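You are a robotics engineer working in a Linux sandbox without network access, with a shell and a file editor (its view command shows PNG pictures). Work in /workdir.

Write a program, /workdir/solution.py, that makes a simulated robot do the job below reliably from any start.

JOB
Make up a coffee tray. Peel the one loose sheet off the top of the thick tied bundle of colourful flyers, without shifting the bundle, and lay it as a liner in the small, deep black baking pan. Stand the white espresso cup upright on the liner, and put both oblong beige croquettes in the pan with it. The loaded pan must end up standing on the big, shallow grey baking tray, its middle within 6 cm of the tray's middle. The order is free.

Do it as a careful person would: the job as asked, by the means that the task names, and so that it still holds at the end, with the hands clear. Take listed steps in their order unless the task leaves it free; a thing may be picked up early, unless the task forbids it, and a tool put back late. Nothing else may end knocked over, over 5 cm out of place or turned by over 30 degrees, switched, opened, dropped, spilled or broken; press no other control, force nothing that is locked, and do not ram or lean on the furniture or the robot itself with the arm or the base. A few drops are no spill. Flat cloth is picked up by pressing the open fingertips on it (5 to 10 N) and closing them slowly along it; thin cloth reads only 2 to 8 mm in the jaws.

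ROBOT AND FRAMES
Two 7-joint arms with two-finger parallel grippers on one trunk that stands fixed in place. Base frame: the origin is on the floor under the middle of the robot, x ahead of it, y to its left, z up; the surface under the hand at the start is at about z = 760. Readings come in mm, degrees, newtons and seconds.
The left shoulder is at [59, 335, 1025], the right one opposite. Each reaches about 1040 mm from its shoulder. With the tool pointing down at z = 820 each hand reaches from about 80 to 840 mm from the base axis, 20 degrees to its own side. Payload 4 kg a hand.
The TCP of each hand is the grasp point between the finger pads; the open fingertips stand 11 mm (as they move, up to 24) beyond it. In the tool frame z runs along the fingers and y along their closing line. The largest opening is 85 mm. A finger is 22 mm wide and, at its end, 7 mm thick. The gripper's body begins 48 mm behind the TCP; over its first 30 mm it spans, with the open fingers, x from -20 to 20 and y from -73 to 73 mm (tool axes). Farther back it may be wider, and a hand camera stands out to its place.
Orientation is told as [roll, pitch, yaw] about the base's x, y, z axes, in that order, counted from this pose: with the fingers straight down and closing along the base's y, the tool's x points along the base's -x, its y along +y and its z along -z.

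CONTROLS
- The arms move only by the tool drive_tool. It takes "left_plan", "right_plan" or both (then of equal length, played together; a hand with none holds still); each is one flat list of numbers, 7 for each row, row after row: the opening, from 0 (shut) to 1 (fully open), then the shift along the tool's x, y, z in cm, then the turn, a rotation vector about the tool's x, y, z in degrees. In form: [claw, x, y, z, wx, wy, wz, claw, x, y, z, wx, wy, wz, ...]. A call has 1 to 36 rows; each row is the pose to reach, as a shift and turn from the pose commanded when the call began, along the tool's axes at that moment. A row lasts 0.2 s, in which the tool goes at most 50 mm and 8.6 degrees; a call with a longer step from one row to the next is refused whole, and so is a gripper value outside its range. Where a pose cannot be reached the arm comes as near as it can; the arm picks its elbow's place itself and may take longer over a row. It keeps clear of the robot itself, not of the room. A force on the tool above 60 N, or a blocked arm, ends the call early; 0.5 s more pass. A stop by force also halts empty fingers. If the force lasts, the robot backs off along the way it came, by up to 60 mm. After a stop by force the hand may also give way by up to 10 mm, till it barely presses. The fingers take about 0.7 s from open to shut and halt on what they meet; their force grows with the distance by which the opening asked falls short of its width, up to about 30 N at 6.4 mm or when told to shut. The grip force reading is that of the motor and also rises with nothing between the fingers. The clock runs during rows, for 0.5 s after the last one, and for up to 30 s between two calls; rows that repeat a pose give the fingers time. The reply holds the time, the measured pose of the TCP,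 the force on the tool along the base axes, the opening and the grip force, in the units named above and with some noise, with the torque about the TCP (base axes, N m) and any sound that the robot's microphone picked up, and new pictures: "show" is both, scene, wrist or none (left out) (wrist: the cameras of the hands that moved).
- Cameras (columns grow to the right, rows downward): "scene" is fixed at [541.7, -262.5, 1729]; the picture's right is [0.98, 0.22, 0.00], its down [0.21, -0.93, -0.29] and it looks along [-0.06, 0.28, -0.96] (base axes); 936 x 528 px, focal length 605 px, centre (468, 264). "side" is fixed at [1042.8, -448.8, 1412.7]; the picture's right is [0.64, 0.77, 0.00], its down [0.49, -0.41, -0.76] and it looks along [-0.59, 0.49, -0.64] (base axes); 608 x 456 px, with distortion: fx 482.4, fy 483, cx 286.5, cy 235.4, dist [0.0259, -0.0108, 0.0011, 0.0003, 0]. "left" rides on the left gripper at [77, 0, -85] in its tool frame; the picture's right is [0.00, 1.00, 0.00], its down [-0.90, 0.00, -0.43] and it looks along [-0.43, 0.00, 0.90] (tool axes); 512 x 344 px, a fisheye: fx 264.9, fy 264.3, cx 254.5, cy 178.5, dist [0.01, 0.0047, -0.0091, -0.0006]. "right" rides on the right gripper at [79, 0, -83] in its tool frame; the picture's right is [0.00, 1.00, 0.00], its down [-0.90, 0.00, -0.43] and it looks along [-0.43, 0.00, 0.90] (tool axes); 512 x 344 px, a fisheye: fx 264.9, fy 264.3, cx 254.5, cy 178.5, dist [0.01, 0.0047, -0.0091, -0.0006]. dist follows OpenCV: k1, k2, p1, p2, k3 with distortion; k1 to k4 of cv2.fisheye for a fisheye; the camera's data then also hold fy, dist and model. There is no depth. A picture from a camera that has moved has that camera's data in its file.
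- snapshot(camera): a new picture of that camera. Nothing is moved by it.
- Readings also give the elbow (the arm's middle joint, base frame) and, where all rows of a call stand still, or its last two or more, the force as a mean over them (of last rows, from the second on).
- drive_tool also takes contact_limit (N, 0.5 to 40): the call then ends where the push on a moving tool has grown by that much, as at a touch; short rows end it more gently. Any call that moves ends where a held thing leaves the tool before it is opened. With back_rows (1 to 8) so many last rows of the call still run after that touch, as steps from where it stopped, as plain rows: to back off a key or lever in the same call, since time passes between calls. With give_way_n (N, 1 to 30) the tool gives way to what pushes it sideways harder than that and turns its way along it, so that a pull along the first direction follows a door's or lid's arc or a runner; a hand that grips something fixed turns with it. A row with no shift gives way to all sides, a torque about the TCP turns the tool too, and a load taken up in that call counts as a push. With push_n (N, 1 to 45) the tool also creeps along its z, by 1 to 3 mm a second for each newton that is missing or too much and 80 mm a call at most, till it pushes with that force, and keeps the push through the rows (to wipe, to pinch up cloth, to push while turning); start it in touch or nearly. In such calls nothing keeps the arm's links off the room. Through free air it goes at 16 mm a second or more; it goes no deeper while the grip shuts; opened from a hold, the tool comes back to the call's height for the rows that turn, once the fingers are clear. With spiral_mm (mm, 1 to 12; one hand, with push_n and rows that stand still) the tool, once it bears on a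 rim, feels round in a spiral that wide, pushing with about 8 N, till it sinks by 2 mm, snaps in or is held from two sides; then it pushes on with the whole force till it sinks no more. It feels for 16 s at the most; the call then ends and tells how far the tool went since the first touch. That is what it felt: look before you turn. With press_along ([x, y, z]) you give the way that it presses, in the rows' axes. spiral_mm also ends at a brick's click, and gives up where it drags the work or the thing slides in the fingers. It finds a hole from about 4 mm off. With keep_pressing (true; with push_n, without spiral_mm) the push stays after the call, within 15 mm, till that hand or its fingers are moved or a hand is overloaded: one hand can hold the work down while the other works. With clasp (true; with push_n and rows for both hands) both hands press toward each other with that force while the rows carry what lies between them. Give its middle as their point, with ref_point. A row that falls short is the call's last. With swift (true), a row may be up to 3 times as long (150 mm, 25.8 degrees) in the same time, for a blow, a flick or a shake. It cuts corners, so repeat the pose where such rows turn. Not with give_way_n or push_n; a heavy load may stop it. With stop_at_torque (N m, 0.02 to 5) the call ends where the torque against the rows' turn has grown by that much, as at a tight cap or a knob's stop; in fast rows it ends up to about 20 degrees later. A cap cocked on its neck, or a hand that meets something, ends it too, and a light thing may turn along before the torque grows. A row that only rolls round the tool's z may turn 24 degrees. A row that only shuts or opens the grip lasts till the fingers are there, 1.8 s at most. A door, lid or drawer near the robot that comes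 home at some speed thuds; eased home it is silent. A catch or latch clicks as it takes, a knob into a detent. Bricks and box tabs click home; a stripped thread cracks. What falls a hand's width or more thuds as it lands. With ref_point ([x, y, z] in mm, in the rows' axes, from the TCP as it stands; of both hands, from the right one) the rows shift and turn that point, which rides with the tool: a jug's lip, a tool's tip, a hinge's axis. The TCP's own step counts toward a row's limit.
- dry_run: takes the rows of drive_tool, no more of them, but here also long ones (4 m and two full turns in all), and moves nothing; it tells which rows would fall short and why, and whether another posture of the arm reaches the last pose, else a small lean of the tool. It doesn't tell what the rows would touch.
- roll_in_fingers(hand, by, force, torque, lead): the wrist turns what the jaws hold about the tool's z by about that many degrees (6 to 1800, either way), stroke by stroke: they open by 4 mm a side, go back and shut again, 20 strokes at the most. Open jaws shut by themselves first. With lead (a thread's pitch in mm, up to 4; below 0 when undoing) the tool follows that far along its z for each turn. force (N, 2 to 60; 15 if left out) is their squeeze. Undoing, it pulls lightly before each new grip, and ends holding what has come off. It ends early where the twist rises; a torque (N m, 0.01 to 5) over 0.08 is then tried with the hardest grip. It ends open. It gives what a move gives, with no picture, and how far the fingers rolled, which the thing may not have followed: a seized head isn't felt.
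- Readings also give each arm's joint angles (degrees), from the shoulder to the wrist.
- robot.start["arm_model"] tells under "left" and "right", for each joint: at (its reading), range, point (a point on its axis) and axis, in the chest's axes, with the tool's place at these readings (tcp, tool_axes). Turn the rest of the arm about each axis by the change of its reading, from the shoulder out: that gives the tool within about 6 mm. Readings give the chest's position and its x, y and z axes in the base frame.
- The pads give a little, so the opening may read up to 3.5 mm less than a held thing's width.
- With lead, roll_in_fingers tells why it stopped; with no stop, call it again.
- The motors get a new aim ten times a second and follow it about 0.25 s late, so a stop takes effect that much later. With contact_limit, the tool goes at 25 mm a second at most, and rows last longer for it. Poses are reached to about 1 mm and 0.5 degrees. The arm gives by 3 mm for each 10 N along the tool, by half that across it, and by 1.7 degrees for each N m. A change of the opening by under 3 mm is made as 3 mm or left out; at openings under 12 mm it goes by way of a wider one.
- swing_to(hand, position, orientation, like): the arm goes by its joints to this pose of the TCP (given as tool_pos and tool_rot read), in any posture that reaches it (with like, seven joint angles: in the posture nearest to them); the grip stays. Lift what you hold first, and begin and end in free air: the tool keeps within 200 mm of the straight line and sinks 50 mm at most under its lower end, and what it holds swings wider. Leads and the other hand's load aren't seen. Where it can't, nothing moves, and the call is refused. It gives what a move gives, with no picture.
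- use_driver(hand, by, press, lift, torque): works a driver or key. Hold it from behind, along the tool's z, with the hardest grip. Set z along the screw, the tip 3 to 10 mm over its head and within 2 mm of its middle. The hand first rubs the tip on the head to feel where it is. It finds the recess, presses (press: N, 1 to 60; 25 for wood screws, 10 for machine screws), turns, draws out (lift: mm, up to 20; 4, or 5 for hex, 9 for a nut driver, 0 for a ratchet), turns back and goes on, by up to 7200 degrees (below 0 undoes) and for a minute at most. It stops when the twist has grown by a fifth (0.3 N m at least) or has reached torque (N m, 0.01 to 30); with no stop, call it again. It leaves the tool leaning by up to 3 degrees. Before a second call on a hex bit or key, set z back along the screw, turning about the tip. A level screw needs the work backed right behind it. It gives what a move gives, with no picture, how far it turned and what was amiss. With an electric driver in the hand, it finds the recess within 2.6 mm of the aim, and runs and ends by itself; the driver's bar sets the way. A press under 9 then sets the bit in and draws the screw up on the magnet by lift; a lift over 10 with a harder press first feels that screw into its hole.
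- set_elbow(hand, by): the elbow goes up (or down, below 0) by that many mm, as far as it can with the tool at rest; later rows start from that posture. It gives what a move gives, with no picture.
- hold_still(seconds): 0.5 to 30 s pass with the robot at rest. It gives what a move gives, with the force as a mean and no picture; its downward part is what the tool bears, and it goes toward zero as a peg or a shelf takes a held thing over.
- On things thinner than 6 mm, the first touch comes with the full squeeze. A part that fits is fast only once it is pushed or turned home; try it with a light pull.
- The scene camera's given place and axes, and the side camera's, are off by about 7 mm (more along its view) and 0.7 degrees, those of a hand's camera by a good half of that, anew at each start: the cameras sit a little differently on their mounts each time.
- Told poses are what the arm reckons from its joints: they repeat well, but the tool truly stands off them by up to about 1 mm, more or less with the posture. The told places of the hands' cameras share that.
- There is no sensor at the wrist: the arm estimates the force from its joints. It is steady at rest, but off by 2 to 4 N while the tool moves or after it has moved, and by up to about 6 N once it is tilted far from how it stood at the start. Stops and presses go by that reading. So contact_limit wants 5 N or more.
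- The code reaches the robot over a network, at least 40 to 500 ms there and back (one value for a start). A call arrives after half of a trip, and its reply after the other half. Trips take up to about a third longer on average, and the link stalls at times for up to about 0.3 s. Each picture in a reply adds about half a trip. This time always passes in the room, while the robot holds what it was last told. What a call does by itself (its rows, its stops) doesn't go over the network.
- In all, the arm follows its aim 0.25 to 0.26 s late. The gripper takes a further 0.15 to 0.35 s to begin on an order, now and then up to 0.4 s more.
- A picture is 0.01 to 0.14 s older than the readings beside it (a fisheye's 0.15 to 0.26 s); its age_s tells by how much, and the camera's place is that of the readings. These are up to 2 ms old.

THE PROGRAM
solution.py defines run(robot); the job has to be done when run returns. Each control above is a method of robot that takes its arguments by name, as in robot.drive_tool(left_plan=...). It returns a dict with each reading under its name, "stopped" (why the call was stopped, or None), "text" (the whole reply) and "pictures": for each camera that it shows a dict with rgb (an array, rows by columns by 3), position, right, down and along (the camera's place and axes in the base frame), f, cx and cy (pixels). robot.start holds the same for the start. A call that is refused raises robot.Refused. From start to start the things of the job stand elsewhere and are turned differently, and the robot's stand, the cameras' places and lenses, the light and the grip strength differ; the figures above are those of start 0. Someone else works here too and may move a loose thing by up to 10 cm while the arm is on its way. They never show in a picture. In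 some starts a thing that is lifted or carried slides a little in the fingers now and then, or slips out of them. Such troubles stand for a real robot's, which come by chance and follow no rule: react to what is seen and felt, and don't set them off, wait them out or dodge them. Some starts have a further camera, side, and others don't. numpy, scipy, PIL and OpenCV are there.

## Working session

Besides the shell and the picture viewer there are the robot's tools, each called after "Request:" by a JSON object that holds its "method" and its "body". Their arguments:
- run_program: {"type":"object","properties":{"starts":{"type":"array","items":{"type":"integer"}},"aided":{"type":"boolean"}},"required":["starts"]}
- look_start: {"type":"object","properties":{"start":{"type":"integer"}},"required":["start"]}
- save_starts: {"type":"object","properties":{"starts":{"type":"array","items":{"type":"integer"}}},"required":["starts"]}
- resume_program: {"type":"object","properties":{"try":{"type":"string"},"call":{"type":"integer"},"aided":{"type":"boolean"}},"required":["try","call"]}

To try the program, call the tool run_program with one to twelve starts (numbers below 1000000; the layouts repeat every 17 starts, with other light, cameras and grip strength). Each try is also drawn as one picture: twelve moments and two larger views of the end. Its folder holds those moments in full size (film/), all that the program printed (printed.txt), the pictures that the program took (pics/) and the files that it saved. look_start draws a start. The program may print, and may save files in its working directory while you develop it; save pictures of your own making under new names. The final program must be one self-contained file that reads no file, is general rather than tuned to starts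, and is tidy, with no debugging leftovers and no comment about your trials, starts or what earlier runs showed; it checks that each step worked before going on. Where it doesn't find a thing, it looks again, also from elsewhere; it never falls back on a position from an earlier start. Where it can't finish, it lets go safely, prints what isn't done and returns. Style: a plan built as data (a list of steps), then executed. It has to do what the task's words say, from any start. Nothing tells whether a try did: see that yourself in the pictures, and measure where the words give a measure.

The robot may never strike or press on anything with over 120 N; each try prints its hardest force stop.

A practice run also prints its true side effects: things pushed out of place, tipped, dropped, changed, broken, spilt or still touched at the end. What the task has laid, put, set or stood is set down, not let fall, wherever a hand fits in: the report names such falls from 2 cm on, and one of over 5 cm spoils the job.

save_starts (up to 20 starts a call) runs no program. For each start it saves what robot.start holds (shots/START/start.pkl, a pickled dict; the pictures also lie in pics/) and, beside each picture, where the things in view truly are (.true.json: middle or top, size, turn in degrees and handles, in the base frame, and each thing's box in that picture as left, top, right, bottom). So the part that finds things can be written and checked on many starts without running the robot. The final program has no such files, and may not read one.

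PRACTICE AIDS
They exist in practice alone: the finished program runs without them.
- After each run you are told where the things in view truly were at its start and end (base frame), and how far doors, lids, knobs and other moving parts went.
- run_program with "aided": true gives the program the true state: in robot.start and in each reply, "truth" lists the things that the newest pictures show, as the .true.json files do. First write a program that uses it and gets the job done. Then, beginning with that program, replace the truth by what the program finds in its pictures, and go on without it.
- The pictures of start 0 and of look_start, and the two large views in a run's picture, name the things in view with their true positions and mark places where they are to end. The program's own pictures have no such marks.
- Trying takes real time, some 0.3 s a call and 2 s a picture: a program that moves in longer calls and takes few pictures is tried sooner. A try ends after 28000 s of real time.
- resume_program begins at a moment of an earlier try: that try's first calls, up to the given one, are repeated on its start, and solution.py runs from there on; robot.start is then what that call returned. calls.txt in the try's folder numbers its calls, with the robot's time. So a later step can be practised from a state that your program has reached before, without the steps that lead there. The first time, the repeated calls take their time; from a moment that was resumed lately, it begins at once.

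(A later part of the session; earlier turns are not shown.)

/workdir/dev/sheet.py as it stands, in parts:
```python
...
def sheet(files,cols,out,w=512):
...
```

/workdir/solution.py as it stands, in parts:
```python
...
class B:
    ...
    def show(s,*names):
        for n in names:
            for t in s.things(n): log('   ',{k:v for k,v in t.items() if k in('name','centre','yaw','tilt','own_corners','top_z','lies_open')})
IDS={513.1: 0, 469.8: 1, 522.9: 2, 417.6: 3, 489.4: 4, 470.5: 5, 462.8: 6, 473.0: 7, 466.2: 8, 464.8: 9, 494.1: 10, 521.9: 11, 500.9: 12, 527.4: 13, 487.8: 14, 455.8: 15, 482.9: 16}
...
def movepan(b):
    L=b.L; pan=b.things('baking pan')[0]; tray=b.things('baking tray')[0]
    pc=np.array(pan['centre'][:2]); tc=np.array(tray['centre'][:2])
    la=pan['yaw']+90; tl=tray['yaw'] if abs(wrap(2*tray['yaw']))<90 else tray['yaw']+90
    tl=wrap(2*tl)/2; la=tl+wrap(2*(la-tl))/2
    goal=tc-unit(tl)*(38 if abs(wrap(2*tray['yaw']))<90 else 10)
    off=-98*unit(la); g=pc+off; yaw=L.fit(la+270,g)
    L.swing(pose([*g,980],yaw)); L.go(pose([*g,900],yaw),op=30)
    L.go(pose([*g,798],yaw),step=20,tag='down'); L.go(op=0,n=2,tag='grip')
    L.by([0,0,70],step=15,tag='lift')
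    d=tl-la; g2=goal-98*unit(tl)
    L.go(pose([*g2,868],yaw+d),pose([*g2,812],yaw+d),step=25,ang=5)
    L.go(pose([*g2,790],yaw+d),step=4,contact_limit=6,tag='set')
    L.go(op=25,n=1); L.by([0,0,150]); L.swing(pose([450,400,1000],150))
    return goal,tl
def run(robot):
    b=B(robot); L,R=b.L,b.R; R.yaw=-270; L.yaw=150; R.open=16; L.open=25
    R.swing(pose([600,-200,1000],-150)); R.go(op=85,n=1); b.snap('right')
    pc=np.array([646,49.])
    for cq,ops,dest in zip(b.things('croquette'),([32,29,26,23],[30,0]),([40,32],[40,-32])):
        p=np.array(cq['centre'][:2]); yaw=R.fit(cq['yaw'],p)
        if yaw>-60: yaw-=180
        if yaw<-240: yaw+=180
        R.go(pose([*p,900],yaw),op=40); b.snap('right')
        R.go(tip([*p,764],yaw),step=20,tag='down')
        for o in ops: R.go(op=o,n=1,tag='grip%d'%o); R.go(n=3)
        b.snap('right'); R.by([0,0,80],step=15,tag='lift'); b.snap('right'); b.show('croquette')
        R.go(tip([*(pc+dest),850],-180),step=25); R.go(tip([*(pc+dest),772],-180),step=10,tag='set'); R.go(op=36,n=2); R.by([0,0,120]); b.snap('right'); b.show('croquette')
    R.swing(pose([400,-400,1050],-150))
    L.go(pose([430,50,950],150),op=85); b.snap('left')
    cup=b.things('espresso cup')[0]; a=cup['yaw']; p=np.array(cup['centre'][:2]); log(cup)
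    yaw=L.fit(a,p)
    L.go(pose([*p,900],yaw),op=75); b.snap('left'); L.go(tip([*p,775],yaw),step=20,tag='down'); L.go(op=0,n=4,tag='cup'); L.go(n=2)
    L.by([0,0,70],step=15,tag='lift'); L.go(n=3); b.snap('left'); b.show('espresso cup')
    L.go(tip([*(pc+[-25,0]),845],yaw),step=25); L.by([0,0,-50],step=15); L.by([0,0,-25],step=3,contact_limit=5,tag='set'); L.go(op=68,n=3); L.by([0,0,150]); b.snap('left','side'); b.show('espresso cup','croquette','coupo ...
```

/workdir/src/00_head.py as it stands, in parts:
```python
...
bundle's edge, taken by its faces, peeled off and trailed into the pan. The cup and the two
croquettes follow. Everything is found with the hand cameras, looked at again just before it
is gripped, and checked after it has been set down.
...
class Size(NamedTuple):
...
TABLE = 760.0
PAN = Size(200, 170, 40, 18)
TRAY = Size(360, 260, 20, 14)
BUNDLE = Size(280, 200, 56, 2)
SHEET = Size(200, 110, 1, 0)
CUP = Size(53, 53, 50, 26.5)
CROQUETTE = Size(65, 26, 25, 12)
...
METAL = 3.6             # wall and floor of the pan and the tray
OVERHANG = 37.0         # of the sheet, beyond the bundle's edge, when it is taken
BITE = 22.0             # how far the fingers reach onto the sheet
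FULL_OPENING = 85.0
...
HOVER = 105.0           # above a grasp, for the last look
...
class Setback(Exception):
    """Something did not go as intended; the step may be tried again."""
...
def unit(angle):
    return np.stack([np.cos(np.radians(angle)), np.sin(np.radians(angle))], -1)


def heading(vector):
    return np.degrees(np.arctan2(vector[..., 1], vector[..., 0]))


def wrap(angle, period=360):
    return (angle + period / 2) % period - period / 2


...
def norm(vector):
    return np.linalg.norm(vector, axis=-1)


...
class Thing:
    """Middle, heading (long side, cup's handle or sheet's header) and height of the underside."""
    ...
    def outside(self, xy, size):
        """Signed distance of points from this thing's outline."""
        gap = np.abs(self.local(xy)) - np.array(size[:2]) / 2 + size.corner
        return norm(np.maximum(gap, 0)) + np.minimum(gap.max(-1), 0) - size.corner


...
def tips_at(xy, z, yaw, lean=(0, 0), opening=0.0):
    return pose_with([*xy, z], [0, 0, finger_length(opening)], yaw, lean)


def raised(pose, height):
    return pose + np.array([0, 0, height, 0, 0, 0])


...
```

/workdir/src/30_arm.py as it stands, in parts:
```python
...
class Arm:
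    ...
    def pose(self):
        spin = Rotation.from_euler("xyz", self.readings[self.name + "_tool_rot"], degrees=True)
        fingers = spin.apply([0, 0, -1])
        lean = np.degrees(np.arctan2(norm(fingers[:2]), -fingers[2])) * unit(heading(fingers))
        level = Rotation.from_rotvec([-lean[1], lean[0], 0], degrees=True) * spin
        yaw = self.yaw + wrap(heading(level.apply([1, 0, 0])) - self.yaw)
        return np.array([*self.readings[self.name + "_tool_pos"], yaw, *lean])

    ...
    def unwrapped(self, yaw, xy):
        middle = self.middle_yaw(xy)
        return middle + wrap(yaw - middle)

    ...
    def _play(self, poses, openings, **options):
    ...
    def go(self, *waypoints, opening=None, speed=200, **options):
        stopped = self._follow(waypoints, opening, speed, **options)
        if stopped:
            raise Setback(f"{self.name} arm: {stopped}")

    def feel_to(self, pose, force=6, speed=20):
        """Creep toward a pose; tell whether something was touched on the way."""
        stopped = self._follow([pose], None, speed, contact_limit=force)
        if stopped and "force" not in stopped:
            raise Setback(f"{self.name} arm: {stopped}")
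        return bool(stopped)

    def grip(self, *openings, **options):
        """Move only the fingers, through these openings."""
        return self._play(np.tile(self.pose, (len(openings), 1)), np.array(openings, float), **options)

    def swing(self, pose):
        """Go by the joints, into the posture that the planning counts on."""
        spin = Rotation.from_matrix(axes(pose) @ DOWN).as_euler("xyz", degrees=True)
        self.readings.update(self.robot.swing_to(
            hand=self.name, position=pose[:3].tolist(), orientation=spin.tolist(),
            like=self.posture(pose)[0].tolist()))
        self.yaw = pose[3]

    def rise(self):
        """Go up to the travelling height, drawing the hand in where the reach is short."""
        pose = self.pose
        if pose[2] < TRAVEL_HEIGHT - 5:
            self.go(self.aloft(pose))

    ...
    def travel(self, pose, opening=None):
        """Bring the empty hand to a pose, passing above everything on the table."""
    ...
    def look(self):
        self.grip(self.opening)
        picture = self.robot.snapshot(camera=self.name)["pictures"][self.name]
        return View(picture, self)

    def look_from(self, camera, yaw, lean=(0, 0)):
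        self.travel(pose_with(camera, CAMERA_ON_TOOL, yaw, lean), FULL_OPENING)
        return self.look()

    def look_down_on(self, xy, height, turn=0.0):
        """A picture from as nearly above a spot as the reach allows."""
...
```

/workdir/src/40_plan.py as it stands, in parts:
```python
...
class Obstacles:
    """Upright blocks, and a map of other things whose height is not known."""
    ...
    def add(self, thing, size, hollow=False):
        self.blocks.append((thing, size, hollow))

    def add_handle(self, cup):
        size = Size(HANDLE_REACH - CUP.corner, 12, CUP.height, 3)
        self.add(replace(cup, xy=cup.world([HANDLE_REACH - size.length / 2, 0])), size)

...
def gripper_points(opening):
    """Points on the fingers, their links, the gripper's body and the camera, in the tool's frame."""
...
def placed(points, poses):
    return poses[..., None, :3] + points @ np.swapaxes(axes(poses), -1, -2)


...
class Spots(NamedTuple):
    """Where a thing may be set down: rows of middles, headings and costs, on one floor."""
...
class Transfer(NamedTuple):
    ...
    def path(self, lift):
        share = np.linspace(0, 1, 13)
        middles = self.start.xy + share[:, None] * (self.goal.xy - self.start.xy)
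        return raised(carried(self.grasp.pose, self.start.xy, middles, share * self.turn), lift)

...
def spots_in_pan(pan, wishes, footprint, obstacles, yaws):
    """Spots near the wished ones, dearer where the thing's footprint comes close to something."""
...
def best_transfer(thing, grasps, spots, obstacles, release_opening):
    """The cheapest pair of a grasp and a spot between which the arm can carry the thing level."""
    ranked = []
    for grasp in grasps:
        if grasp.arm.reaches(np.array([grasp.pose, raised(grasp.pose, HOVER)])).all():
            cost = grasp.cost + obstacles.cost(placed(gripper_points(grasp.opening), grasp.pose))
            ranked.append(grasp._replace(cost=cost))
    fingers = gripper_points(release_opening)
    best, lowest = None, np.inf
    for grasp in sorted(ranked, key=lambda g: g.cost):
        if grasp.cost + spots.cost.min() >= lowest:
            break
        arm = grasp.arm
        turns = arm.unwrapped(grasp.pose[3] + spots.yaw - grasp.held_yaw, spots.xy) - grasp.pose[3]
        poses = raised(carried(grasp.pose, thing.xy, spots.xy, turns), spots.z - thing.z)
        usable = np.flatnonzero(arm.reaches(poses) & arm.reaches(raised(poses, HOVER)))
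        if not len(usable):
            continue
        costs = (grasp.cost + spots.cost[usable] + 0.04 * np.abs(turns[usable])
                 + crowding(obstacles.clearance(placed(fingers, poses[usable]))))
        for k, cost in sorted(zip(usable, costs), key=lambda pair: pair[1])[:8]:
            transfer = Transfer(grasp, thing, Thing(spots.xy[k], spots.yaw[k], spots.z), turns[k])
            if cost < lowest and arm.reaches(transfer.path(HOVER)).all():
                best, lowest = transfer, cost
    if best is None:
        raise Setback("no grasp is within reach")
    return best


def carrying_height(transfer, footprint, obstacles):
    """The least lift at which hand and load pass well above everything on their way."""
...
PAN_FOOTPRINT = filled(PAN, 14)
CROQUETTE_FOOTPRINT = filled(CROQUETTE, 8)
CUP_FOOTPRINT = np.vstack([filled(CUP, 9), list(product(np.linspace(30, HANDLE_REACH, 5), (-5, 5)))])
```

```bash
cd /workdir; df -h . | tail -1
cat > src/10_camera.py <<'E'


# ---------------------------------------------------------------- pictures

class View:
    """A picture from a hand camera, and the way between its pixels and the room."""

    def __init__(self, picture, arm):
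        self.picture, self.arm = picture, arm
        self.pose, self.opening = arm.pose, arm.width
E
cat > src/50_job.py <<'E'


# ---------------------------------------------------------------- the job

class Kind(NamedTuple):
    name: str
    size: Size
    find: Callable
    grasps: Callable
    footprint: np.ndarray
    held_widths: tuple
    release_opening: float


PANS = Kind("pan", PAN, find_pans, pan_grasps, PAN_FOOTPRINT, (1, 9), 22)
CUPS = Kind("cup", CUP, find_cups, cup_grasps, CUP_FOOTPRINT, (44, 57), 67)
CROQUETTES = Kind("croquette", CROQUETTE, find_croquettes, croquette_grasps, CROQUETTE_FOOTPRINT, (17, 31), 37)

# Camera x, y, z, yaw and lean for the left hand; the right hand mirrors them.
SURVEY = [(570, 200, 1180, 180, 25), (600, 60, 1130, 90, 0), (600, 400, 1130, 270, 0)]

# Fingertips along the pan from its middle, their height above its floor, and their lean.
LAYING = [(25, 262, 45), (25, 215, 45), (30, 170, 45), (-15, 105, 42), (-72, 35, 35)]
LEAVING = (-112, 95, 35)


class Job:
    def __init__(self, robot):
        readings = dict(robot.start)
        self.arms = [Arm(robot, name, readings) for name in ("left", "right")]
        self.tray = self.pan = self.bundle = self.sheet = self.cup = self.clutter = None
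        self.croquettes = []

    # ------------------------------------------------------------ looking

    def make_way_for(self, arm):
        for other in self.arms:
            if other is not arm:
                other.travel(other.rest)

    def take_stand(self):
        for arm in self.arms:
            arm.swing(arm.rest)

    def survey(self):
        views = []
        for arm in self.arms:
            self.make_way_for(arm)
            views += [arm.look_from([x, y * arm.side, z], yaw * arm.side, (lean, 0))
                      for x, y, z, yaw, lean in SURVEY]
        self.tray = find_trays(views)[0]
        self.pan = find_pans(views)[0]
        self.bundle = find_bundles(views)[0]
        self.sheet = find_sheets(views)[0]
        self.cup = find_cups(views)[0]
        self.croquettes = find_croquettes(views)
        self.clutter = find_clutter(views)

    def inspect(self, arm):
        self.make_way_for(arm)
        views = [arm.look_down_on(self.tray.xy, 330)]
        self.tray = (find_trays(views) or [self.tray])[0]
        self.pan = (find_pans(views) or [self.pan])[0]
        self.sheet = (find_sheets(views) or [self.sheet])[0]
        self.cup = (find_cups(views) or [self.cup])[0]
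        seen = [c for c in find_croquettes(views) if self.in_pan(c)]
        self.croquettes = seen + [c for c in self.croquettes if not self.in_pan(c)][:2 - len(seen)]

    def in_pan(self, thing):
        return self.pan.outside(thing.xy, PAN) < 0

    def obstacles(self, but=None):
        obstacles = Obstacles(self.clutter)
        for thing, size in [(self.tray, TRAY), (self.pan, PAN), (self.bundle, BUNDLE), (self.cup, CUP),
                            *((croquette, CROQUETTE) for croquette in self.croquettes)]:
            if thing is not but:
                obstacles.add(thing, size, hollow=size in (TRAY, PAN))
        if self.cup is not but:
            obstacles.add_handle(self.cup)
        return obstacles

    # ------------------------------------------------------------ pick and place

    def approach(self, kind, thing, spots, obstacles):
        """Hover over the chosen grasp until a fresh look agrees with it."""
        transfer = None
        for _ in range(5):
            grasps = [grasp for arm in self.arms for grasp in kind.grasps(arm, thing)]
            planned = best_transfer(thing, grasps, spots, obstacles, kind.release_opening)
            arm, hover = planned.grasp.arm, raised(planned.grasp.pose, HOVER)
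            if transfer and norm(arm.pose[:3] - hover[:3]) < 25 and norm(arm.pose[3:] - hover[3:]) < 20:
                return planned
            transfer = planned
            self.make_way_for(arm)
            arm.travel(hover, FULL_OPENING)
            seen = kind.find([arm.look()], thing)
            if not seen:
                raise Setback(f"the {kind.name} is not where it was")
            thing = seen[0]
        raise Setback(f"the {kind.name} does not stay in place")

    @staticmethod
    def confirm_hold(arm, kind):
        least, most = kind.held_widths
        if not least <= arm.width <= most:
            raise Setback(f"the fingers read {arm.width} mm, which is no hold on the {kind.name}")

    def move(self, kind, thing, spots):
        obstacles = self.obstacles(but=thing)
        transfer = self.approach(kind, thing, spots(obstacles), obstacles)
        grasp, arm = transfer.grasp, transfer.grasp.arm
        arm.go(raised(grasp.pose, HOVER - 20), raised(grasp.pose, kind.size.height), opening=grasp.opening)
        if arm.feel_to(grasp.pose, force=9):
            raise Setback(f"the fingers met something on their way down to the {kind.name}")
        arm.grip(0, 0)
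        self.confirm_hold(arm, kind)
        arm.go(*transfer.path(carrying_height(transfer, kind.footprint, obstacles)), speed=130)
        self.confirm_hold(arm, kind)
        arm.look()
        arm.go(raised(transfer.release, 18), speed=80)
        arm.feel_to(raised(transfer.release, -10))
        arm.grip(kind.release_opening, kind.release_opening)
        arm.go(raised(transfer.release, HOVER), speed=120)
        return arm, transfer.goal

    def let_go(self):
        """Set down whatever is still held, and take the hands up."""
        for arm in self.arms:
            if arm.opening == 0 and arm.width > 1:
                arm.feel_to(raised(arm.pose, TABLE - arm.pose[2]))
            if arm.opening < FULL_OPENING:
                arm.grip(min(arm.width + 16, FULL_OPENING))
            arm.rise()

    # ------------------------------------------------------------ steps

    def spots_on_tray(self, _obstacles):
        """The pan's long side points away from the robot, as the liner is trailed in that way."""
        yaw = self.tray.yaw + np.arange(0, 360, 90)
        room = (np.array(TRAY[:2] * 2) - PAN.length) / 2 - 22
        xy = self.tray.xy - np.minimum(room, 20)[:, None] * unit(wrap(yaw, 180))
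        return Spots(xy, yaw, 2 * np.abs(wrap(yaw - 10, 180)), TABLE + METAL)

    def put_pan_on_tray(self):
        arm, self.pan = self.move(PANS, self.pan, self.spots_on_tray)
        self.inspect(arm)

    def pan_is_on_tray(self):
        return norm(self.pan.xy - self.tray.xy) < 48

    def lay_liner(self):
        arm = self.arms[1]
        self.make_way_for(arm)
        top = TABLE + BUNDLE.height
        for _ in range(4):
            inward = 90 + wrap(self.sheet.yaw - 90, 180)
            way = unit(inward)
            end = self.sheet.xy - SHEET.length / 2 * way
            yaw = arm.unwrapped(inward + 90, end)
            arm.travel(tips_at(end + 48 * way, top + HOVER + 40, yaw), FULL_OPENING)
            views = [arm.look()]
            self.sheet, self.bundle = find_sheets(views, self.sheet)[0], find_bundles(views, self.bundle)[0]
            inward = 90 + wrap(self.sheet.yaw - 90, 180)
            way = unit(inward)
            end = self.sheet.xy - SHEET.length / 2 * way
            slide = OVERHANG - self.bundle.outside(end, BUNDLE)
            if abs(slide) < 6:
                break
            press = end + (OVERHANG + 12 + max(0, -slide)) * way
            arm.go(tips_at(press, top + 9, yaw), opening=0)
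            if not arm.feel_to(tips_at(press, top - 9, yaw), force=5):
                raise Setback("the fingers did not find the top of the bundle")
            arm.grip(0, 0, push_n=5)
            arm.go(arm.pose - np.pad(slide * way, (0, 4)), speed=20, push_n=5)
            arm.go(raised(arm.pose, 40))
        yaw = arm.unwrapped(inward + 90, end)

        def tips(along, z, lean):
            return tips_at(end + along * way, z, yaw, lean * way)

        arm.travel(tips(-25, top + 60, 62), 36)
        arm.go(tips(-18, top - 6, 62), speed=100)
        arm.go(tips(BITE, top - 6, 62), speed=50)
        arm._play(np.linspace(arm.pose, tips(BITE, top + 1, 62), 6), np.linspace(30, 0, 6))
        arm.grip(0, 0)
        if arm.width < 0.7:
            raise Setback("the fingers missed the sheet")
        arm.go(tips(BITE + 15, top + 55, 50), tips(BITE + 70, top + 215, 45), speed=100)
        along = wrap(self.pan.yaw, 180)
        lay_yaw = yaw + along - inward

        def laying(u, height, lean):
            return tips_at(self.pan.xy + u * unit(along), self.pan.z + METAL + height, lay_yaw, lean * unit(along))

        arm.go(laying(*LAYING[0]), speed=150)
        arm.look()
        if arm.width < 0.7:
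            raise Setback("the sheet has slipped out")
        arm.go(*(laying(*stage) for stage in LAYING[1:]), speed=60)
        arm.grip(16, 16)
        arm.go(laying(*LEAVING), speed=60)
        self.inspect(arm)

    def liner_is_in_pan(self):
        return self.in_pan(self.sheet)

    def stand_cup(self):
        pan = replace(self.pan, yaw=wrap(self.pan.yaw, 180))
        arm, self.cup = self.move(CUPS, self.cup, lambda obstacles: spots_in_pan(
            pan, [(40, 0)], CUP_FOOTPRINT, obstacles, np.arange(0, 360, 15)))
        self.inspect(arm)

    def cup_is_on_liner(self):
        return self.in_pan(self.cup)

    def put_croquette(self):
        pan = replace(self.pan, yaw=wrap(self.pan.yaw, 180))
        croquette = next(c for c in self.croquettes if not self.in_pan(c))
        arm, placed_at = self.move(CROQUETTES, croquette, lambda obstacles: spots_in_pan(
            pan, [(-35, 35), (-35, -35)], CROQUETTE_FOOTPRINT, obstacles, np.arange(0, 360, 15)))
        self.croquettes = [placed_at if c is croquette else c for c in self.croquettes]
        self.inspect(arm)

    def one_croquette_is_in_pan(self):
        return sum(map(self.in_pan, self.croquettes)) >= 1

    def both_croquettes_are_in_pan(self):
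        return sum(map(self.in_pan, self.croquettes)) >= 2


class Step(NamedTuple):
    aim: str
    act: Callable
    is_done: Callable


PLAN = [
    Step("put the pan on the tray", Job.put_pan_on_tray, Job.pan_is_on_tray),
    Step("lay the loose sheet in the pan", Job.lay_liner, Job.liner_is_in_pan),
    Step("stand the cup on the liner", Job.stand_cup, Job.cup_is_on_liner),
    Step("put the first croquette in the pan", Job.put_croquette, Job.one_croquette_is_in_pan),
    Step("put the second croquette in the pan", Job.put_croquette, Job.both_croquettes_are_in_pan),
]


def run(robot):
    job = Job(robot)
    job.take_stand()
    job.survey()
    for step in PLAN:
        for _ in range(3):
            if step.is_done(job):
                break
            try:
                step.act(job)
            except Setback as setback:
                print(f"{step.aim}: {setback}")
                job.let_go()
                job.survey()
    job.make_way_for(None)
    for step in PLAN:
        if not step.is_done(job):
            print("not done:", step.aim)
E
cat > dev/truthfind.py <<'E'


# DEV: truth-based finders
def _seen(views, name):
    out = []
    for v in views[::-1]:
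        for t in v.picture.get('truth') or []:
            if t['name'] == name and not any(norm(np.subtract(t['centre'], o['centre'])) < 15 for o in out):
                out.append(t)
    return out
def _sorted(things, near):
    return things if near is None else sorted(things, key=lambda t: norm(t.xy - near.xy))
def _xy(t): return np.array(t['centre'][:2])
def find_trays(views, near=None): return [Thing(_xy(t), t['yaw']) for t in _seen(views, 'baking tray')]
def find_pans(views, near=None): return [Thing(_xy(t), t['yaw'] + 90, t['centre'][2] - 20) for t in _seen(views, 'baking pan')]
def find_bundles(views, near=None): return [Thing(_xy(t), t['yaw']) for t in _seen(views, 'tied bundle of flyers')]
def find_sheets(views, near=None):
    return [Thing(np.mean(t['own_corners'], 0)[:2], heading(np.subtract(t['own_corners'][3], t['own_corners'][0])), t['centre'][2]) for t in _seen(views, 'coupon flyer')]
def find_cups(views, near=None): return [Thing(_xy(t) - 19 * unit(t['yaw']), t['yaw'], t['centre'][2] - 25) for t in _seen(views, 'espresso cup')]
def find_croquettes(views, near=None):
    return _sorted([Thing(_xy(t), t['yaw'], max(TABLE, t['centre'][2] - 13)) for t in _seen(views, 'croquette')], near)
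def find_clutter(views):
    own = ('baking tray', 'baking pan', 'tied bundle of flyers', 'coupon flyer', 'espresso cup', 'croquette')
    blocks = {}
    for v in views:
        for t in v.picture.get('truth') or []:
            if t['name'] not in own and 'size' in t and t['size'][2] > 20:
                blocks[t['name'], tuple(t['centre'])] = (Thing(_xy(t), t['yaw']), Size(*t['size'], 1))
    return lambda xy: np.min([t.outside(xy, s) for t, s in blocks.values()] + [np.full(xy.shape[:-1], 200.)], 0)
E
cat > dev/tail.py <<'E'


# DEV: logging and recording
import pickle as _pickle, sys as _sys, traceback as _tb, time as _time
_LOG = open('log.txt', 'w')
def _log(*a): print(*a, file=_LOG, flush=True)
_OWN = ('baking tray', 'baking pan', 'tied bundle of flyers', 'coupon flyer', 'espresso cup', 'croquette')
def _where():
    names = [f.name for f in _tb.extract_stack() if not f.name.startswith(('_', '<')) and f.filename == _where.__code__.co_filename]
    return '/'.join(n for n in names if n not in ('run', 'call'))
class _Spy:
    def __init__(s, robot):
        s.r = robot; s.start = robot.start; s.Refused = robot.Refused; s.n = 0; s.rec = []; s.last = robot.start; s.known = []
    def __getattr__(s, name):
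        def call(**kw):
            try:
                rep = getattr(s.r, name)(**kw)
            except s.r.Refused as e:
                _log('REFUSED', name, e); raise
            s.n += 1
            if name == 'snapshot':
                h = kw['camera']; p = rep['pictures'][h]; p['truth'] = rep.get('truth')
                meta = {k: v for k, v in p.items() if k != 'rgb'}
                meta.update(n=s.n, hand=h, where=_where(), **{k: s.last.get(h + '_' + k) for k in ('tool_pos', 'tool_rot', 'grip_width')})
                s.rec.append(meta); _pickle.dump((s.start['left_tool_pos'], s.rec), open('rec.pkl', 'wb'))
                new = []
                for t in p['truth'] or []:
                    key = (t['name'], t['centre'], t.get('yaw'), t.get('tilt'))
                    if t['name'] in _OWN and key not in s.known:
                        s.known.append(key); new.append(key + ((t['own_corners'], t['lies_open']) if 'own_corners' in t else ()))
                _log(s.n, 'PIC', h, _where(), *new)
            elif name != 'dry_run':
                s.last = rep
                h = kw.get('hand') or ('left' if 'left_plan' in kw else 'right')
                r = lambda k: rep[h + '_' + k]
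                extra = [l for l in rep['text'].split('\n') if l and not l.startswith(('left_', 'right_', 'chest', 'time', 'right j', 'left j', 'stopped'))]
                _log(s.n, rep['time'], h[0].upper(), _where(), np.round(r('tool_pos')).astype(int).tolist(), np.round(r('tool_rot')).astype(int).tolist(),
                     'F', r('ft_force'), 'w', r('grip_width'), 'j', np.round(r('joint angles')).astype(int).tolist(), (rep['stopped'] or '')[:100], extra or '')
            return rep
        return call
_run = run
def run(robot):
    try:
        _run(_Spy(robot))
    except Exception:
        _log(_tb.format_exc()); print(_tb.format_exc()[-600:])
    _log('cpu', _time.process_time())
E
cat > dev/build.sh <<'E'
#!/bin/bash
# build.sh truth|dev|final
cd /workdir
case $1 in
 truth) cat src/00_head.py src/10_camera.py dev/truthfind.py src/30_arm.py src/40_plan.py src/50_job.py dev/tail.py > solution.py;;
 dev) cat src/*.py dev/tail.py > solution.py;;
 final) cat src/*.py > solution.py;;
esac
python3 -m py_compile solution.py && wc -l solution.py
E
chmod +x dev/build.sh
python3 - <<'E'
import re
p='/workdir/src/40_plan.py'; s=open(p).read()
s=s.replace("""            cost = grasp.cost + obstacles.cost(placed(gripper_points(grasp.opening), grasp.pose))
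""","""            detour = grasp.pose - grasp.arm.pose
            cost = (grasp.cost + obstacles.cost(placed(gripper_points(grasp.opening), grasp.pose))
                    + 0.02 * norm(detour[:2]) + 0.04 * norm(detour[3:]))
""")
open(p,'w').write(s)
E
dev/build.sh truth
```

```text
/dev/vda        252G  1.6G   80G   2% /
867 solution.py
```

Request:
{"method": "run_program", "body": {"starts": [1], "aided": true}}

```text
start 1: the program ran to its end; ended at 249 s after 124 calls; force stops 0; side effects: croqueta broken; croqueta broken; picture: runs/008_start1/film.png
truly, at the start (base frame, mm): coupon flyer middle [450.0, -220.0, 816.0], its own corners [[406.0, -325.0, 816.0], [515.0, -314.0, 816.0], [494.0, -115.0, 816.0], [385.0, -126.0, 816.0]], 100% lying open; baking pan middle [444.0, 181.0, 780.0], turned -175.0 degrees; espresso cup middle [460.0, -29.0, 785.0], turned 171.0 degrees; croquette middle [662.0, -226.0, 771.0], turned 119.0 degrees; croquette middle [743.0, -150.0, 773.0], turned 5.0 degrees; baking tray middle [737.0, 49.0, 770.0], turned 0.0 degrees; tied bundle of flyers middle [470.0, -220.0, 788.0], turned 0.0 degrees; table rag middle [433.0, 523.0, 764.0], its own corners [[370.0, 586.0, 761.0], [369.0, 579.0, 762.0], [373.0, 579.0, 764.0], [381.0, 584.0, 765.0]], 29% lying open; tortilla press lever middle [696.0, 540.0, 806.0], turned to -0.0 degrees (shut 0.0, open 105.0); flour canister middle [800.0, 400.0, 815.0], turned 90.0 degrees; tortilla press middle [678.0, 540.0, 795.0], turned 90.0 degrees
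truly, at the end (base frame, mm): coupon flyer middle [712.0, 46.0, 771.0], its own corners [[618.0, 101.0, 787.0], [618.0, -9.0, 791.0], [812.0, -8.0, 768.0], [811.0, 102.0, 768.0]], 100% lying open; baking pan middle [715.0, 48.0, 784.0], turned 90.0 degrees; espresso cup middle [736.0, 48.0, 793.0], turned 179.0 degrees; croquette middle [675.0, 10.0, 779.0], turned 102.0 degrees; croquette middle [673.0, 82.0, 780.0], turned -1.0 degrees; baking tray middle [737.0, 49.0, 770.0], turned 0.0 degrees; table rag middle [433.0, 523.0, 764.0], its own corners [[370.0, 586.0, 761.0], [369.0, 579.0, 762.0], [373.0, 579.0, 764.0], [381.0, 584.0, 765.0]], 29% lying open; tied bundle of flyers middle [470.0, -220.0, 788.0], turned 0.0 degrees; tortilla press lever middle [696.0, 540.0, 806.0], turned to -0.0 degrees (shut 0.0, open 105.0); tortilla press middle [678.0, 540.0, 795.0], turned 90.0 degrees; kitchen scale middle [680.0, -440.0, 769.0], turned 90.0 degrees
truly, parts that move: tortilla press lever turns from 0 (shut) to 105 (open) degrees: -0 at the start, -0 to -0 on the way, -0 at the end; kitchen scale tare button slides from 0 (shut) to 2 (open) mm: -0 at the start, -0 to -0 on the way, -0 at the end; citrus press lever turns from 0 (shut) to 105 (open) degrees: -0 at the start, -0 to -0 on the way, -0 at the end
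```

```bash
cd /workdir; cat runs/008_start1/printed.txt; cut -c1-230 runs/008_start1/log.txt | sed -n '60,130p'; grep -n "grip" runs/007_start13/log.txt | cut -c1-200
```

```text
60 130.2 R lay_liner/go [727, 47, 1045] [-45, 0, 90] F [-0.7, -0.1, 0.2] w 1.5 j [63, 48, 52, 63, -18, 42, -116]  
61 131.1 R lay_liner/look/grip [727, 47, 1045] [-45, 0, 90] F [-0.6, 0.0, 0.6] w 1.5 j [63, 48, 52, 63, -18, 42, -116]  
62 PIC right lay_liner/look ('coupon flyer', [767.0, 45.0, 956.0], None, None, [[730.0, 101.0, 1045.0], [730.0, -9.0, 1046.0], [784.0, -11.0, 859.0], [782.0, 98.0, 857.0]], 0.31)
63 137.0 R lay_liner/go [633, 49, 822] [-35, 0, 90] F [0.4, -0.4, 0.8] w 1.5 j [67, 56, 42, 85, -22, 22, -119]  
64 138.5 R lay_liner/grip [634, 49, 823] [-35, 0, 90] F [1.8, -1.4, 2.6] w 15.2 j [66, 56, 42, 85, -22, 22, -119]  
65 140.9 R lay_liner/go [593, 48, 882] [-35, 0, 90] F [1.4, -0.2, -0.5] w 15.5 j [73, 48, 47, 90, -20, 26, -120]  
66 142.4 R lay_liner/inspect/look_down_on/look_from/travel/rise/go [593, 48, 935] [-35, 0, 90] F [-0.3, -0.7, -0.1] w 15.5 j [75, 44, 50, 87, -18, 33, -120]  
67 146.8 R lay_liner/inspect/look_down_on/look_from/travel [688, 21, 981] [0, 25, -150] F [-0.9, -0.1, -0.2] w 85.1 j [29, 42, 0, 61, 0, 51, 0]  
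68 147.7 R lay_liner/inspect/look_down_on/look_from/look/grip [688, 21, 981] [0, 25, -151] F [-0.8, 0.0, 0.2] w 85.1 j [29, 42, 0, 61, 0, 51, 0]  
69 PIC right lay_liner/inspect/look_down_on/look_from/look ('coupon flyer', [712.0, 46.0, 772.0], None, None, [[618.0, 100.0, 792.0], [618.0, -9.0, 793.0], [812.0, -8.0, 768.0], [811.0, 102.0, 768.0]], 1.0) ('baking pan', [715.0, 
70 151.3 R stand_cup/move/approach/travel [477, -32, 936] [0, 21, -174] F [1.8, -1.3, 0.3] w 85.1 j [54, 24, 16, 103, 9, 38, -41]  
71 152.6 R stand_cup/move/approach/travel/go [476, -32, 900] [0, 20, -174] F [0.2, 1.5, 0.6] w 85.1 j [53, 27, 15, 106, 8, 32, -41]  
72 153.5 R stand_cup/move/approach/look/grip [476, -32, 900] [0, 20, -174] F [0.3, 1.2, 0.7] w 85.1 j [53, 27, 15, 106, 8, 32, -41]  
73 PIC right stand_cup/move/approach/look
74 156.1 R stand_cup/move/go [477, -32, 846] [0, 20, -174] F [0.7, -1.7, 0.8] w 73.3 j [53, 33, 15, 108, 8, 24, -42]  
75 159.8 R stand_cup/move/feel_to [477, -32, 796] [0, 20, -174] F [0.0, -1.2, -1.1] w 73.3 j [53, 39, 16, 111, 8, 15, -44]  
76 162.0 R stand_cup/move/grip [477, -32, 797] [0, 20, -174] F [-0.1, -1.4, -0.7] w 53.3 j [53, 38, 16, 111, 8, 15, -44]  
77 166.1 R stand_cup/move/go [752, 48, 866] [0, 20, -165] F [-0.4, -1.2, -0.4] w 53.3 j [32, 63, 3, 37, 3, 60, -16]  
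78 167.1 R stand_cup/move/look/grip [752, 48, 866] [0, 20, -165] F [-0.4, -1.3, -0.3] w 53.3 j [32, 63, 3, 37, 3, 60, -16]  
79 PIC right stand_cup/move/look ('espresso cup', [735.0, 49.0, 855.0], 180.0, 0)
80 169.1 R stand_cup/move/go [753, 48, 822] [0, 20, -164] F [0.8, -0.7, -0.7] w 53.3 j [31, 66, 3, 39, 3, 56, -16]  
81 171.5 R stand_cup/move/feel_to [753, 47, 805] [0, 20, -165] F [-0.9, -0.8, -1.4] w 53.3 j [32, 67, 3, 40, 3, 54, -17] stopped in row 8 (right hand): the force on the tool changed by as much as was asked; the commanded  
82 173.1 R stand_cup/move/grip [753, 48, 805] [0, 20, -165] F [-0.8, -1.3, -0.5] w 67.3 j [32, 67, 3, 40, 3, 54, -17]  
83 175.4 R stand_cup/move/go [752, 48, 909] [0, 20, -165] F [-0.3, -1.2, -1.5] w 67.3 j [32, 62, 3, 31, 3, 67, -16]  
84 176.8 R stand_cup/inspect/look_down_on/look_from/travel/rise/go [752, 48, 936] [0, 20, -165] F [-1.7, -1.2, -1.7] w 67.3 j [32, 62, 3, 27, 3, 71, -16]  
85 178.5 R stand_cup/inspect/look_down_on/look_from/travel [689, 22, 981] [0, 25, -151] F [1.4, -2.1, -0.8] w 83.2 j [28, 42, -3, 61, 3, 51, -1]  
86 179.5 R stand_cup/inspect/look_down_on/look_from/look/grip [689, 21, 980] [0, 25, -151] F [1.2, -2.2, -1.1] w 83.2 j [28, 43, -3, 61, 3, 51, -1]  
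87 PIC right stand_cup/inspect/look_down_on/look_from/look ('espresso cup', [736.0, 48.0, 793.0], 179.0, 0)
88 185.0 R put_croquette/move/approach/travel [664, -227, 934] [0, 10, -61] F [0.6, -0.4, -0.2] w 83.2 j [-5, 53, -28, 50, 12, 84, 104]  
89 186.5 R put_croquette/move/approach/travel/go [662, -226, 893] [0, 10, -61] F [-0.2, -1.5, 0.7] w 83.2 j [-6, 54, -28, 54, 13, 78, 104]  
90 187.4 R put_croquette/move/approach/look/grip [663, -226, 893] [0, 10, -61] F [-0.3, -1.6, 0.8] w 83.2 j [-6, 54, -28, 54, 13, 78, 104]  
91 PIC right put_croquette/move/approach/look
92 190.6 R put_croquette/move/go [661, -226, 813] [0, 10, -61] F [-0.1, 0.4, 1.4] w 39.2 j [-6, 60, -27, 59, 14, 69, 104]  
93 193.2 R put_croquette/move/feel_to [662, -227, 788] [0, 10, -61] F [0.3, -0.5, 1.4] w 39.2 j [-6, 61, -26, 61, 15, 65, 104]  
94 194.9 R put_croquette/move/grip [663, -228, 789] [0, 10, -61] F [0.0, -0.4, 0.2] w 18.5 j [-6, 61, -26, 61, 15, 65, 104]  
95 198.6 R put_croquette/move/go [676, 7, 867] [0, 10, -75] F [-0.9, -2.0, 0.2] w 18.1 j [19, 66, -22, 32, 11, 82, 75]  
96 199.5 R put_croquette/move/look/grip [675, 8, 867] [0, 10, -75] F [-0.9, -2.3, 0.2] w 18.1 j [19, 66, -23, 32, 11, 82, 75]  
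97 PIC right put_croquette/move/look ('croquette', [675.0, 10.0, 850.0], 102.0, 23)
98 202.0 R put_croquette/move/go [675, 7, 814] [0, 10, -75] F [-0.7, -0.3, -0.9] w 18.1 j [18, 68, -22, 37, 11, 74, 76]  
99 204.5 R put_croquette/move/feel_to [676, 8, 797] [0, 10, -75] F [-1.8, -1.0, -1.6] w 18.1 j [19, 69, -22, 38, 11, 73, 75] stopped in row 9 (right hand): the force on the tool changed by as much as was asked; the commanded  
100 206.1 R put_croquette/move/grip [675, 7, 797] [0, 10, -75] F [-2.0, -0.9, -1.5] w 36.6 j [19, 69, -22, 38, 11, 73, 75]  
101 208.2 R put_croquette/move/go [676, 7, 901] [0, 10, -75] F [-0.2, -1.4, -0.9] w 36.6 j [20, 66, -22, 26, 10, 88, 76]  
102 209.5 R put_croquette/inspect/look_down_on/look_from/travel/rise/go [669, 4, 934] [0, 10, -75] F [-0.5, -0.9, -3.1] w 36.6 j [20, 63, -22, 24, 10, 92, 76]  
103 212.8 R put_croquette/inspect/look_down_on/look_from/travel [689, 22, 982] [0, 25, -150] F [-0.3, -0.7, -2.0] w 83.6 j [27, 43, -5, 61, 4, 52, -2]  
104 213.8 R put_croquette/inspect/look_down_on/look_from/look/grip [689, 21, 981] [0, 25, -150] F [-0.5, -0.4, -2.3] w 83.6 j [27, 43, -5, 61, 4, 52, -2]  
105 PIC right put_croquette/inspect/look_down_on/look_from/look ('coupon flyer', [713.0, 46.0, 772.0], None, None, [[618.0, 101.0, 792.0], [618.0, -9.0, 792.0], [812.0, -8.0, 768.0], [811.0, 102.0, 768.0]], 1.0) ('croquette', [675
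106 217.0 R put_croquette/move/approach/travel [741, -150, 935] [0, 15, -175] F [-0.5, -0.5, -0.3] w 83.6 j [17, 49, 2, 53, 1, 63, -11]  
107 218.5 R put_croquette/move/approach/travel/go [742, -150, 893] [0, 15, -175] F [-1.3, -1.7, 1.0] w 83.6 j [17, 51, 2, 57, 1, 57, -12]  
108 219.4 R put_croquette/move/approach/look/grip [742, -150, 894] [0, 15, -175] F [-1.3, -1.8, 1.0] w 83.6 j [17, 51, 2, 57, 1, 57, -12]  
109 PIC right put_croquette/move/approach/look
110 222.2 R put_croquette/move/go [742, -150, 813] [0, 15, -175] F [-0.7, -0.6, 0.3] w 38.9 j [17, 56, 2, 62, 1, 48, -11]  
111 224.8 R put_croquette/move/feel_to [742, -150, 789] [0, 15, -175] F [-1.6, -1.2, 0.1] w 38.9 j [17, 58, 2, 63, 1, 44, -12]  
112 226.5 R put_croquette/move/grip [742, -150, 789] [0, 15, -175] F [-1.9, -1.2, 1.0] w 20.4 j [17, 58, 2, 63, 1, 44, -12]  
113 230.3 R put_croquette/move/go [673, 88, 872] [0, 15, -180] F [-0.2, -1.2, -0.1] w 20.0 j [40, 61, 8, 40, 2, 68, -38]  
114 231.2 R put_croquette/move/look/grip [673, 88, 872] [0, 15, -180] F [0.3, -0.8, -0.3] w 20.0 j [40, 61, 8, 40, 2, 68, -38]  
115 PIC right put_croquette/move/look ('croquette', [673.0, 88.0, 856.0], 0.0, 7)
116 233.5 R put_croquette/move/go [674, 88, 814] [0, 15, 180] F [0.0, -1.1, 0.9] w 20.0 j [41, 64, 8, 44, 2, 61, -39]  
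117 235.9 R put_croquette/move/feel_to [674, 88, 797] [0, 15, 180] F [0.0, -1.5, 0.1] w 20.0 j [41, 65, 8, 44, 2, 59, -39] stopped in row 9 (right hand): the force on the tool changed by as much as was asked; the commanded  
118 237.5 R put_croquette/move/grip [674, 88, 797] [0, 15, 180] F [0.3, -1.4, -0.8] w 37.4 j [41, 65, 8, 44, 2, 59, -39]  
119 239.6 R put_croquette/move/go [674, 89, 902] [0, 15, 180] F [0.6, -1.0, 0.3] w 37.4 j [40, 60, 8, 36, 2, 72, -38]  
120 240.9 R put_croquette/inspect/look_down_on/look_from/travel/rise/go [674, 88, 934] [0, 15, 180] F [1.2, -0.8, -0.5] w 37.4 j [40, 60, 8, 31, 2, 77, -37]  
121 243.1 R put_croquette/inspect/look_down_on/look_from/travel [688, 22, 981] [0, 25, -151] F [-0.4, -0.5, -0.8] w 84.7 j [28, 42, -3, 61, 3, 51, -1]  
122 244.0 R put_croquette/inspect/look_down_on/look_from/look/grip [688, 21, 980] [0, 25, -151] F [-0.9, -0.4, 0.0] w 84.7 j [28, 42, -3, 61, 3, 51, -2]  
123 PIC right put_croquette/inspect/look_down_on/look_from/look ('coupon flyer', [712.0, 46.0, 771.0], None, None, [[618.0, 101.0, 787.0], [618.0, -9.0, 791.0], [812.0, -8.0, 768.0], [811.0, 102.0, 768.0]], 1.0) ('croquette', [673
124 248.5 R make_way_for/travel [400, -470, 1050] [0, 0, 130] F [-0.4, -0.7, -0.4] w 84.7 j [-6, 8, 20, 97, -3, 75, -23]  
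cpu 7.220958474
5:grip32 t 93.0 right [626.6, -140.0, 787.8, -100.9, -0.1, -0.1] err 0.7 F [0.6, 1.9, 2.7] T [-0.31, -0.07, 0.14] w 32.0 0.1 j [14, 54, -10, 70, 9, 56, 54] ext 605  
7:grip29 t 95.5 right [626.6, -139.9, 787.8, -100.9, -0.1, -0.1] err 0.0 F [0.4, 1.8, 2.5] T [-0.3, -0.11, 0.14] w 29.2 0.1 j [14, 54, -10, 70, 9, 56, 54] ext 605  
9:grip26 t 98.0 right [626.6, -139.9, 787.8, -100.9, -0.1, -0.1] err 0.1 F [0.5, 1.7, 2.7] T [-0.28, -0.1, 0.15] w 26.0 0.0 j [14, 54, -10, 70, 9, 56, 54] ext 605  
11:grip23 t 100.6 right [626.6, -140.0, 787.9, -100.9, -0.1, -0.1] err 0.2 F [0.6, 1.9, 2.7] T [-0.31, -0.1, 0.14] w 23.2 18.7 j [14, 54, -10, 70, 9, 56, 54] ext 605  
24:grip30 t 118.1 right [720.1, -241.9, 787.5, -94.2, -0.2, -0.3] err 0.8 F [0.5, 3.3, 1.2] T [-0.51, -0.06, 0.14] w 30.0 0.0 j [7, 63, -3, 49, 3, 68, 77] ext 673  
26:grip0 t 120.6 right [720.2, -241.9, 787.5, -94.2, -0.2, -0.3] err 0.3 F [1.1, 2.7, 2.1] T [-0.51, 0.05, 0.2] w 22.4 21.9 j [7, 63, -3, 49, 3, 68, 77] ext 673  
```

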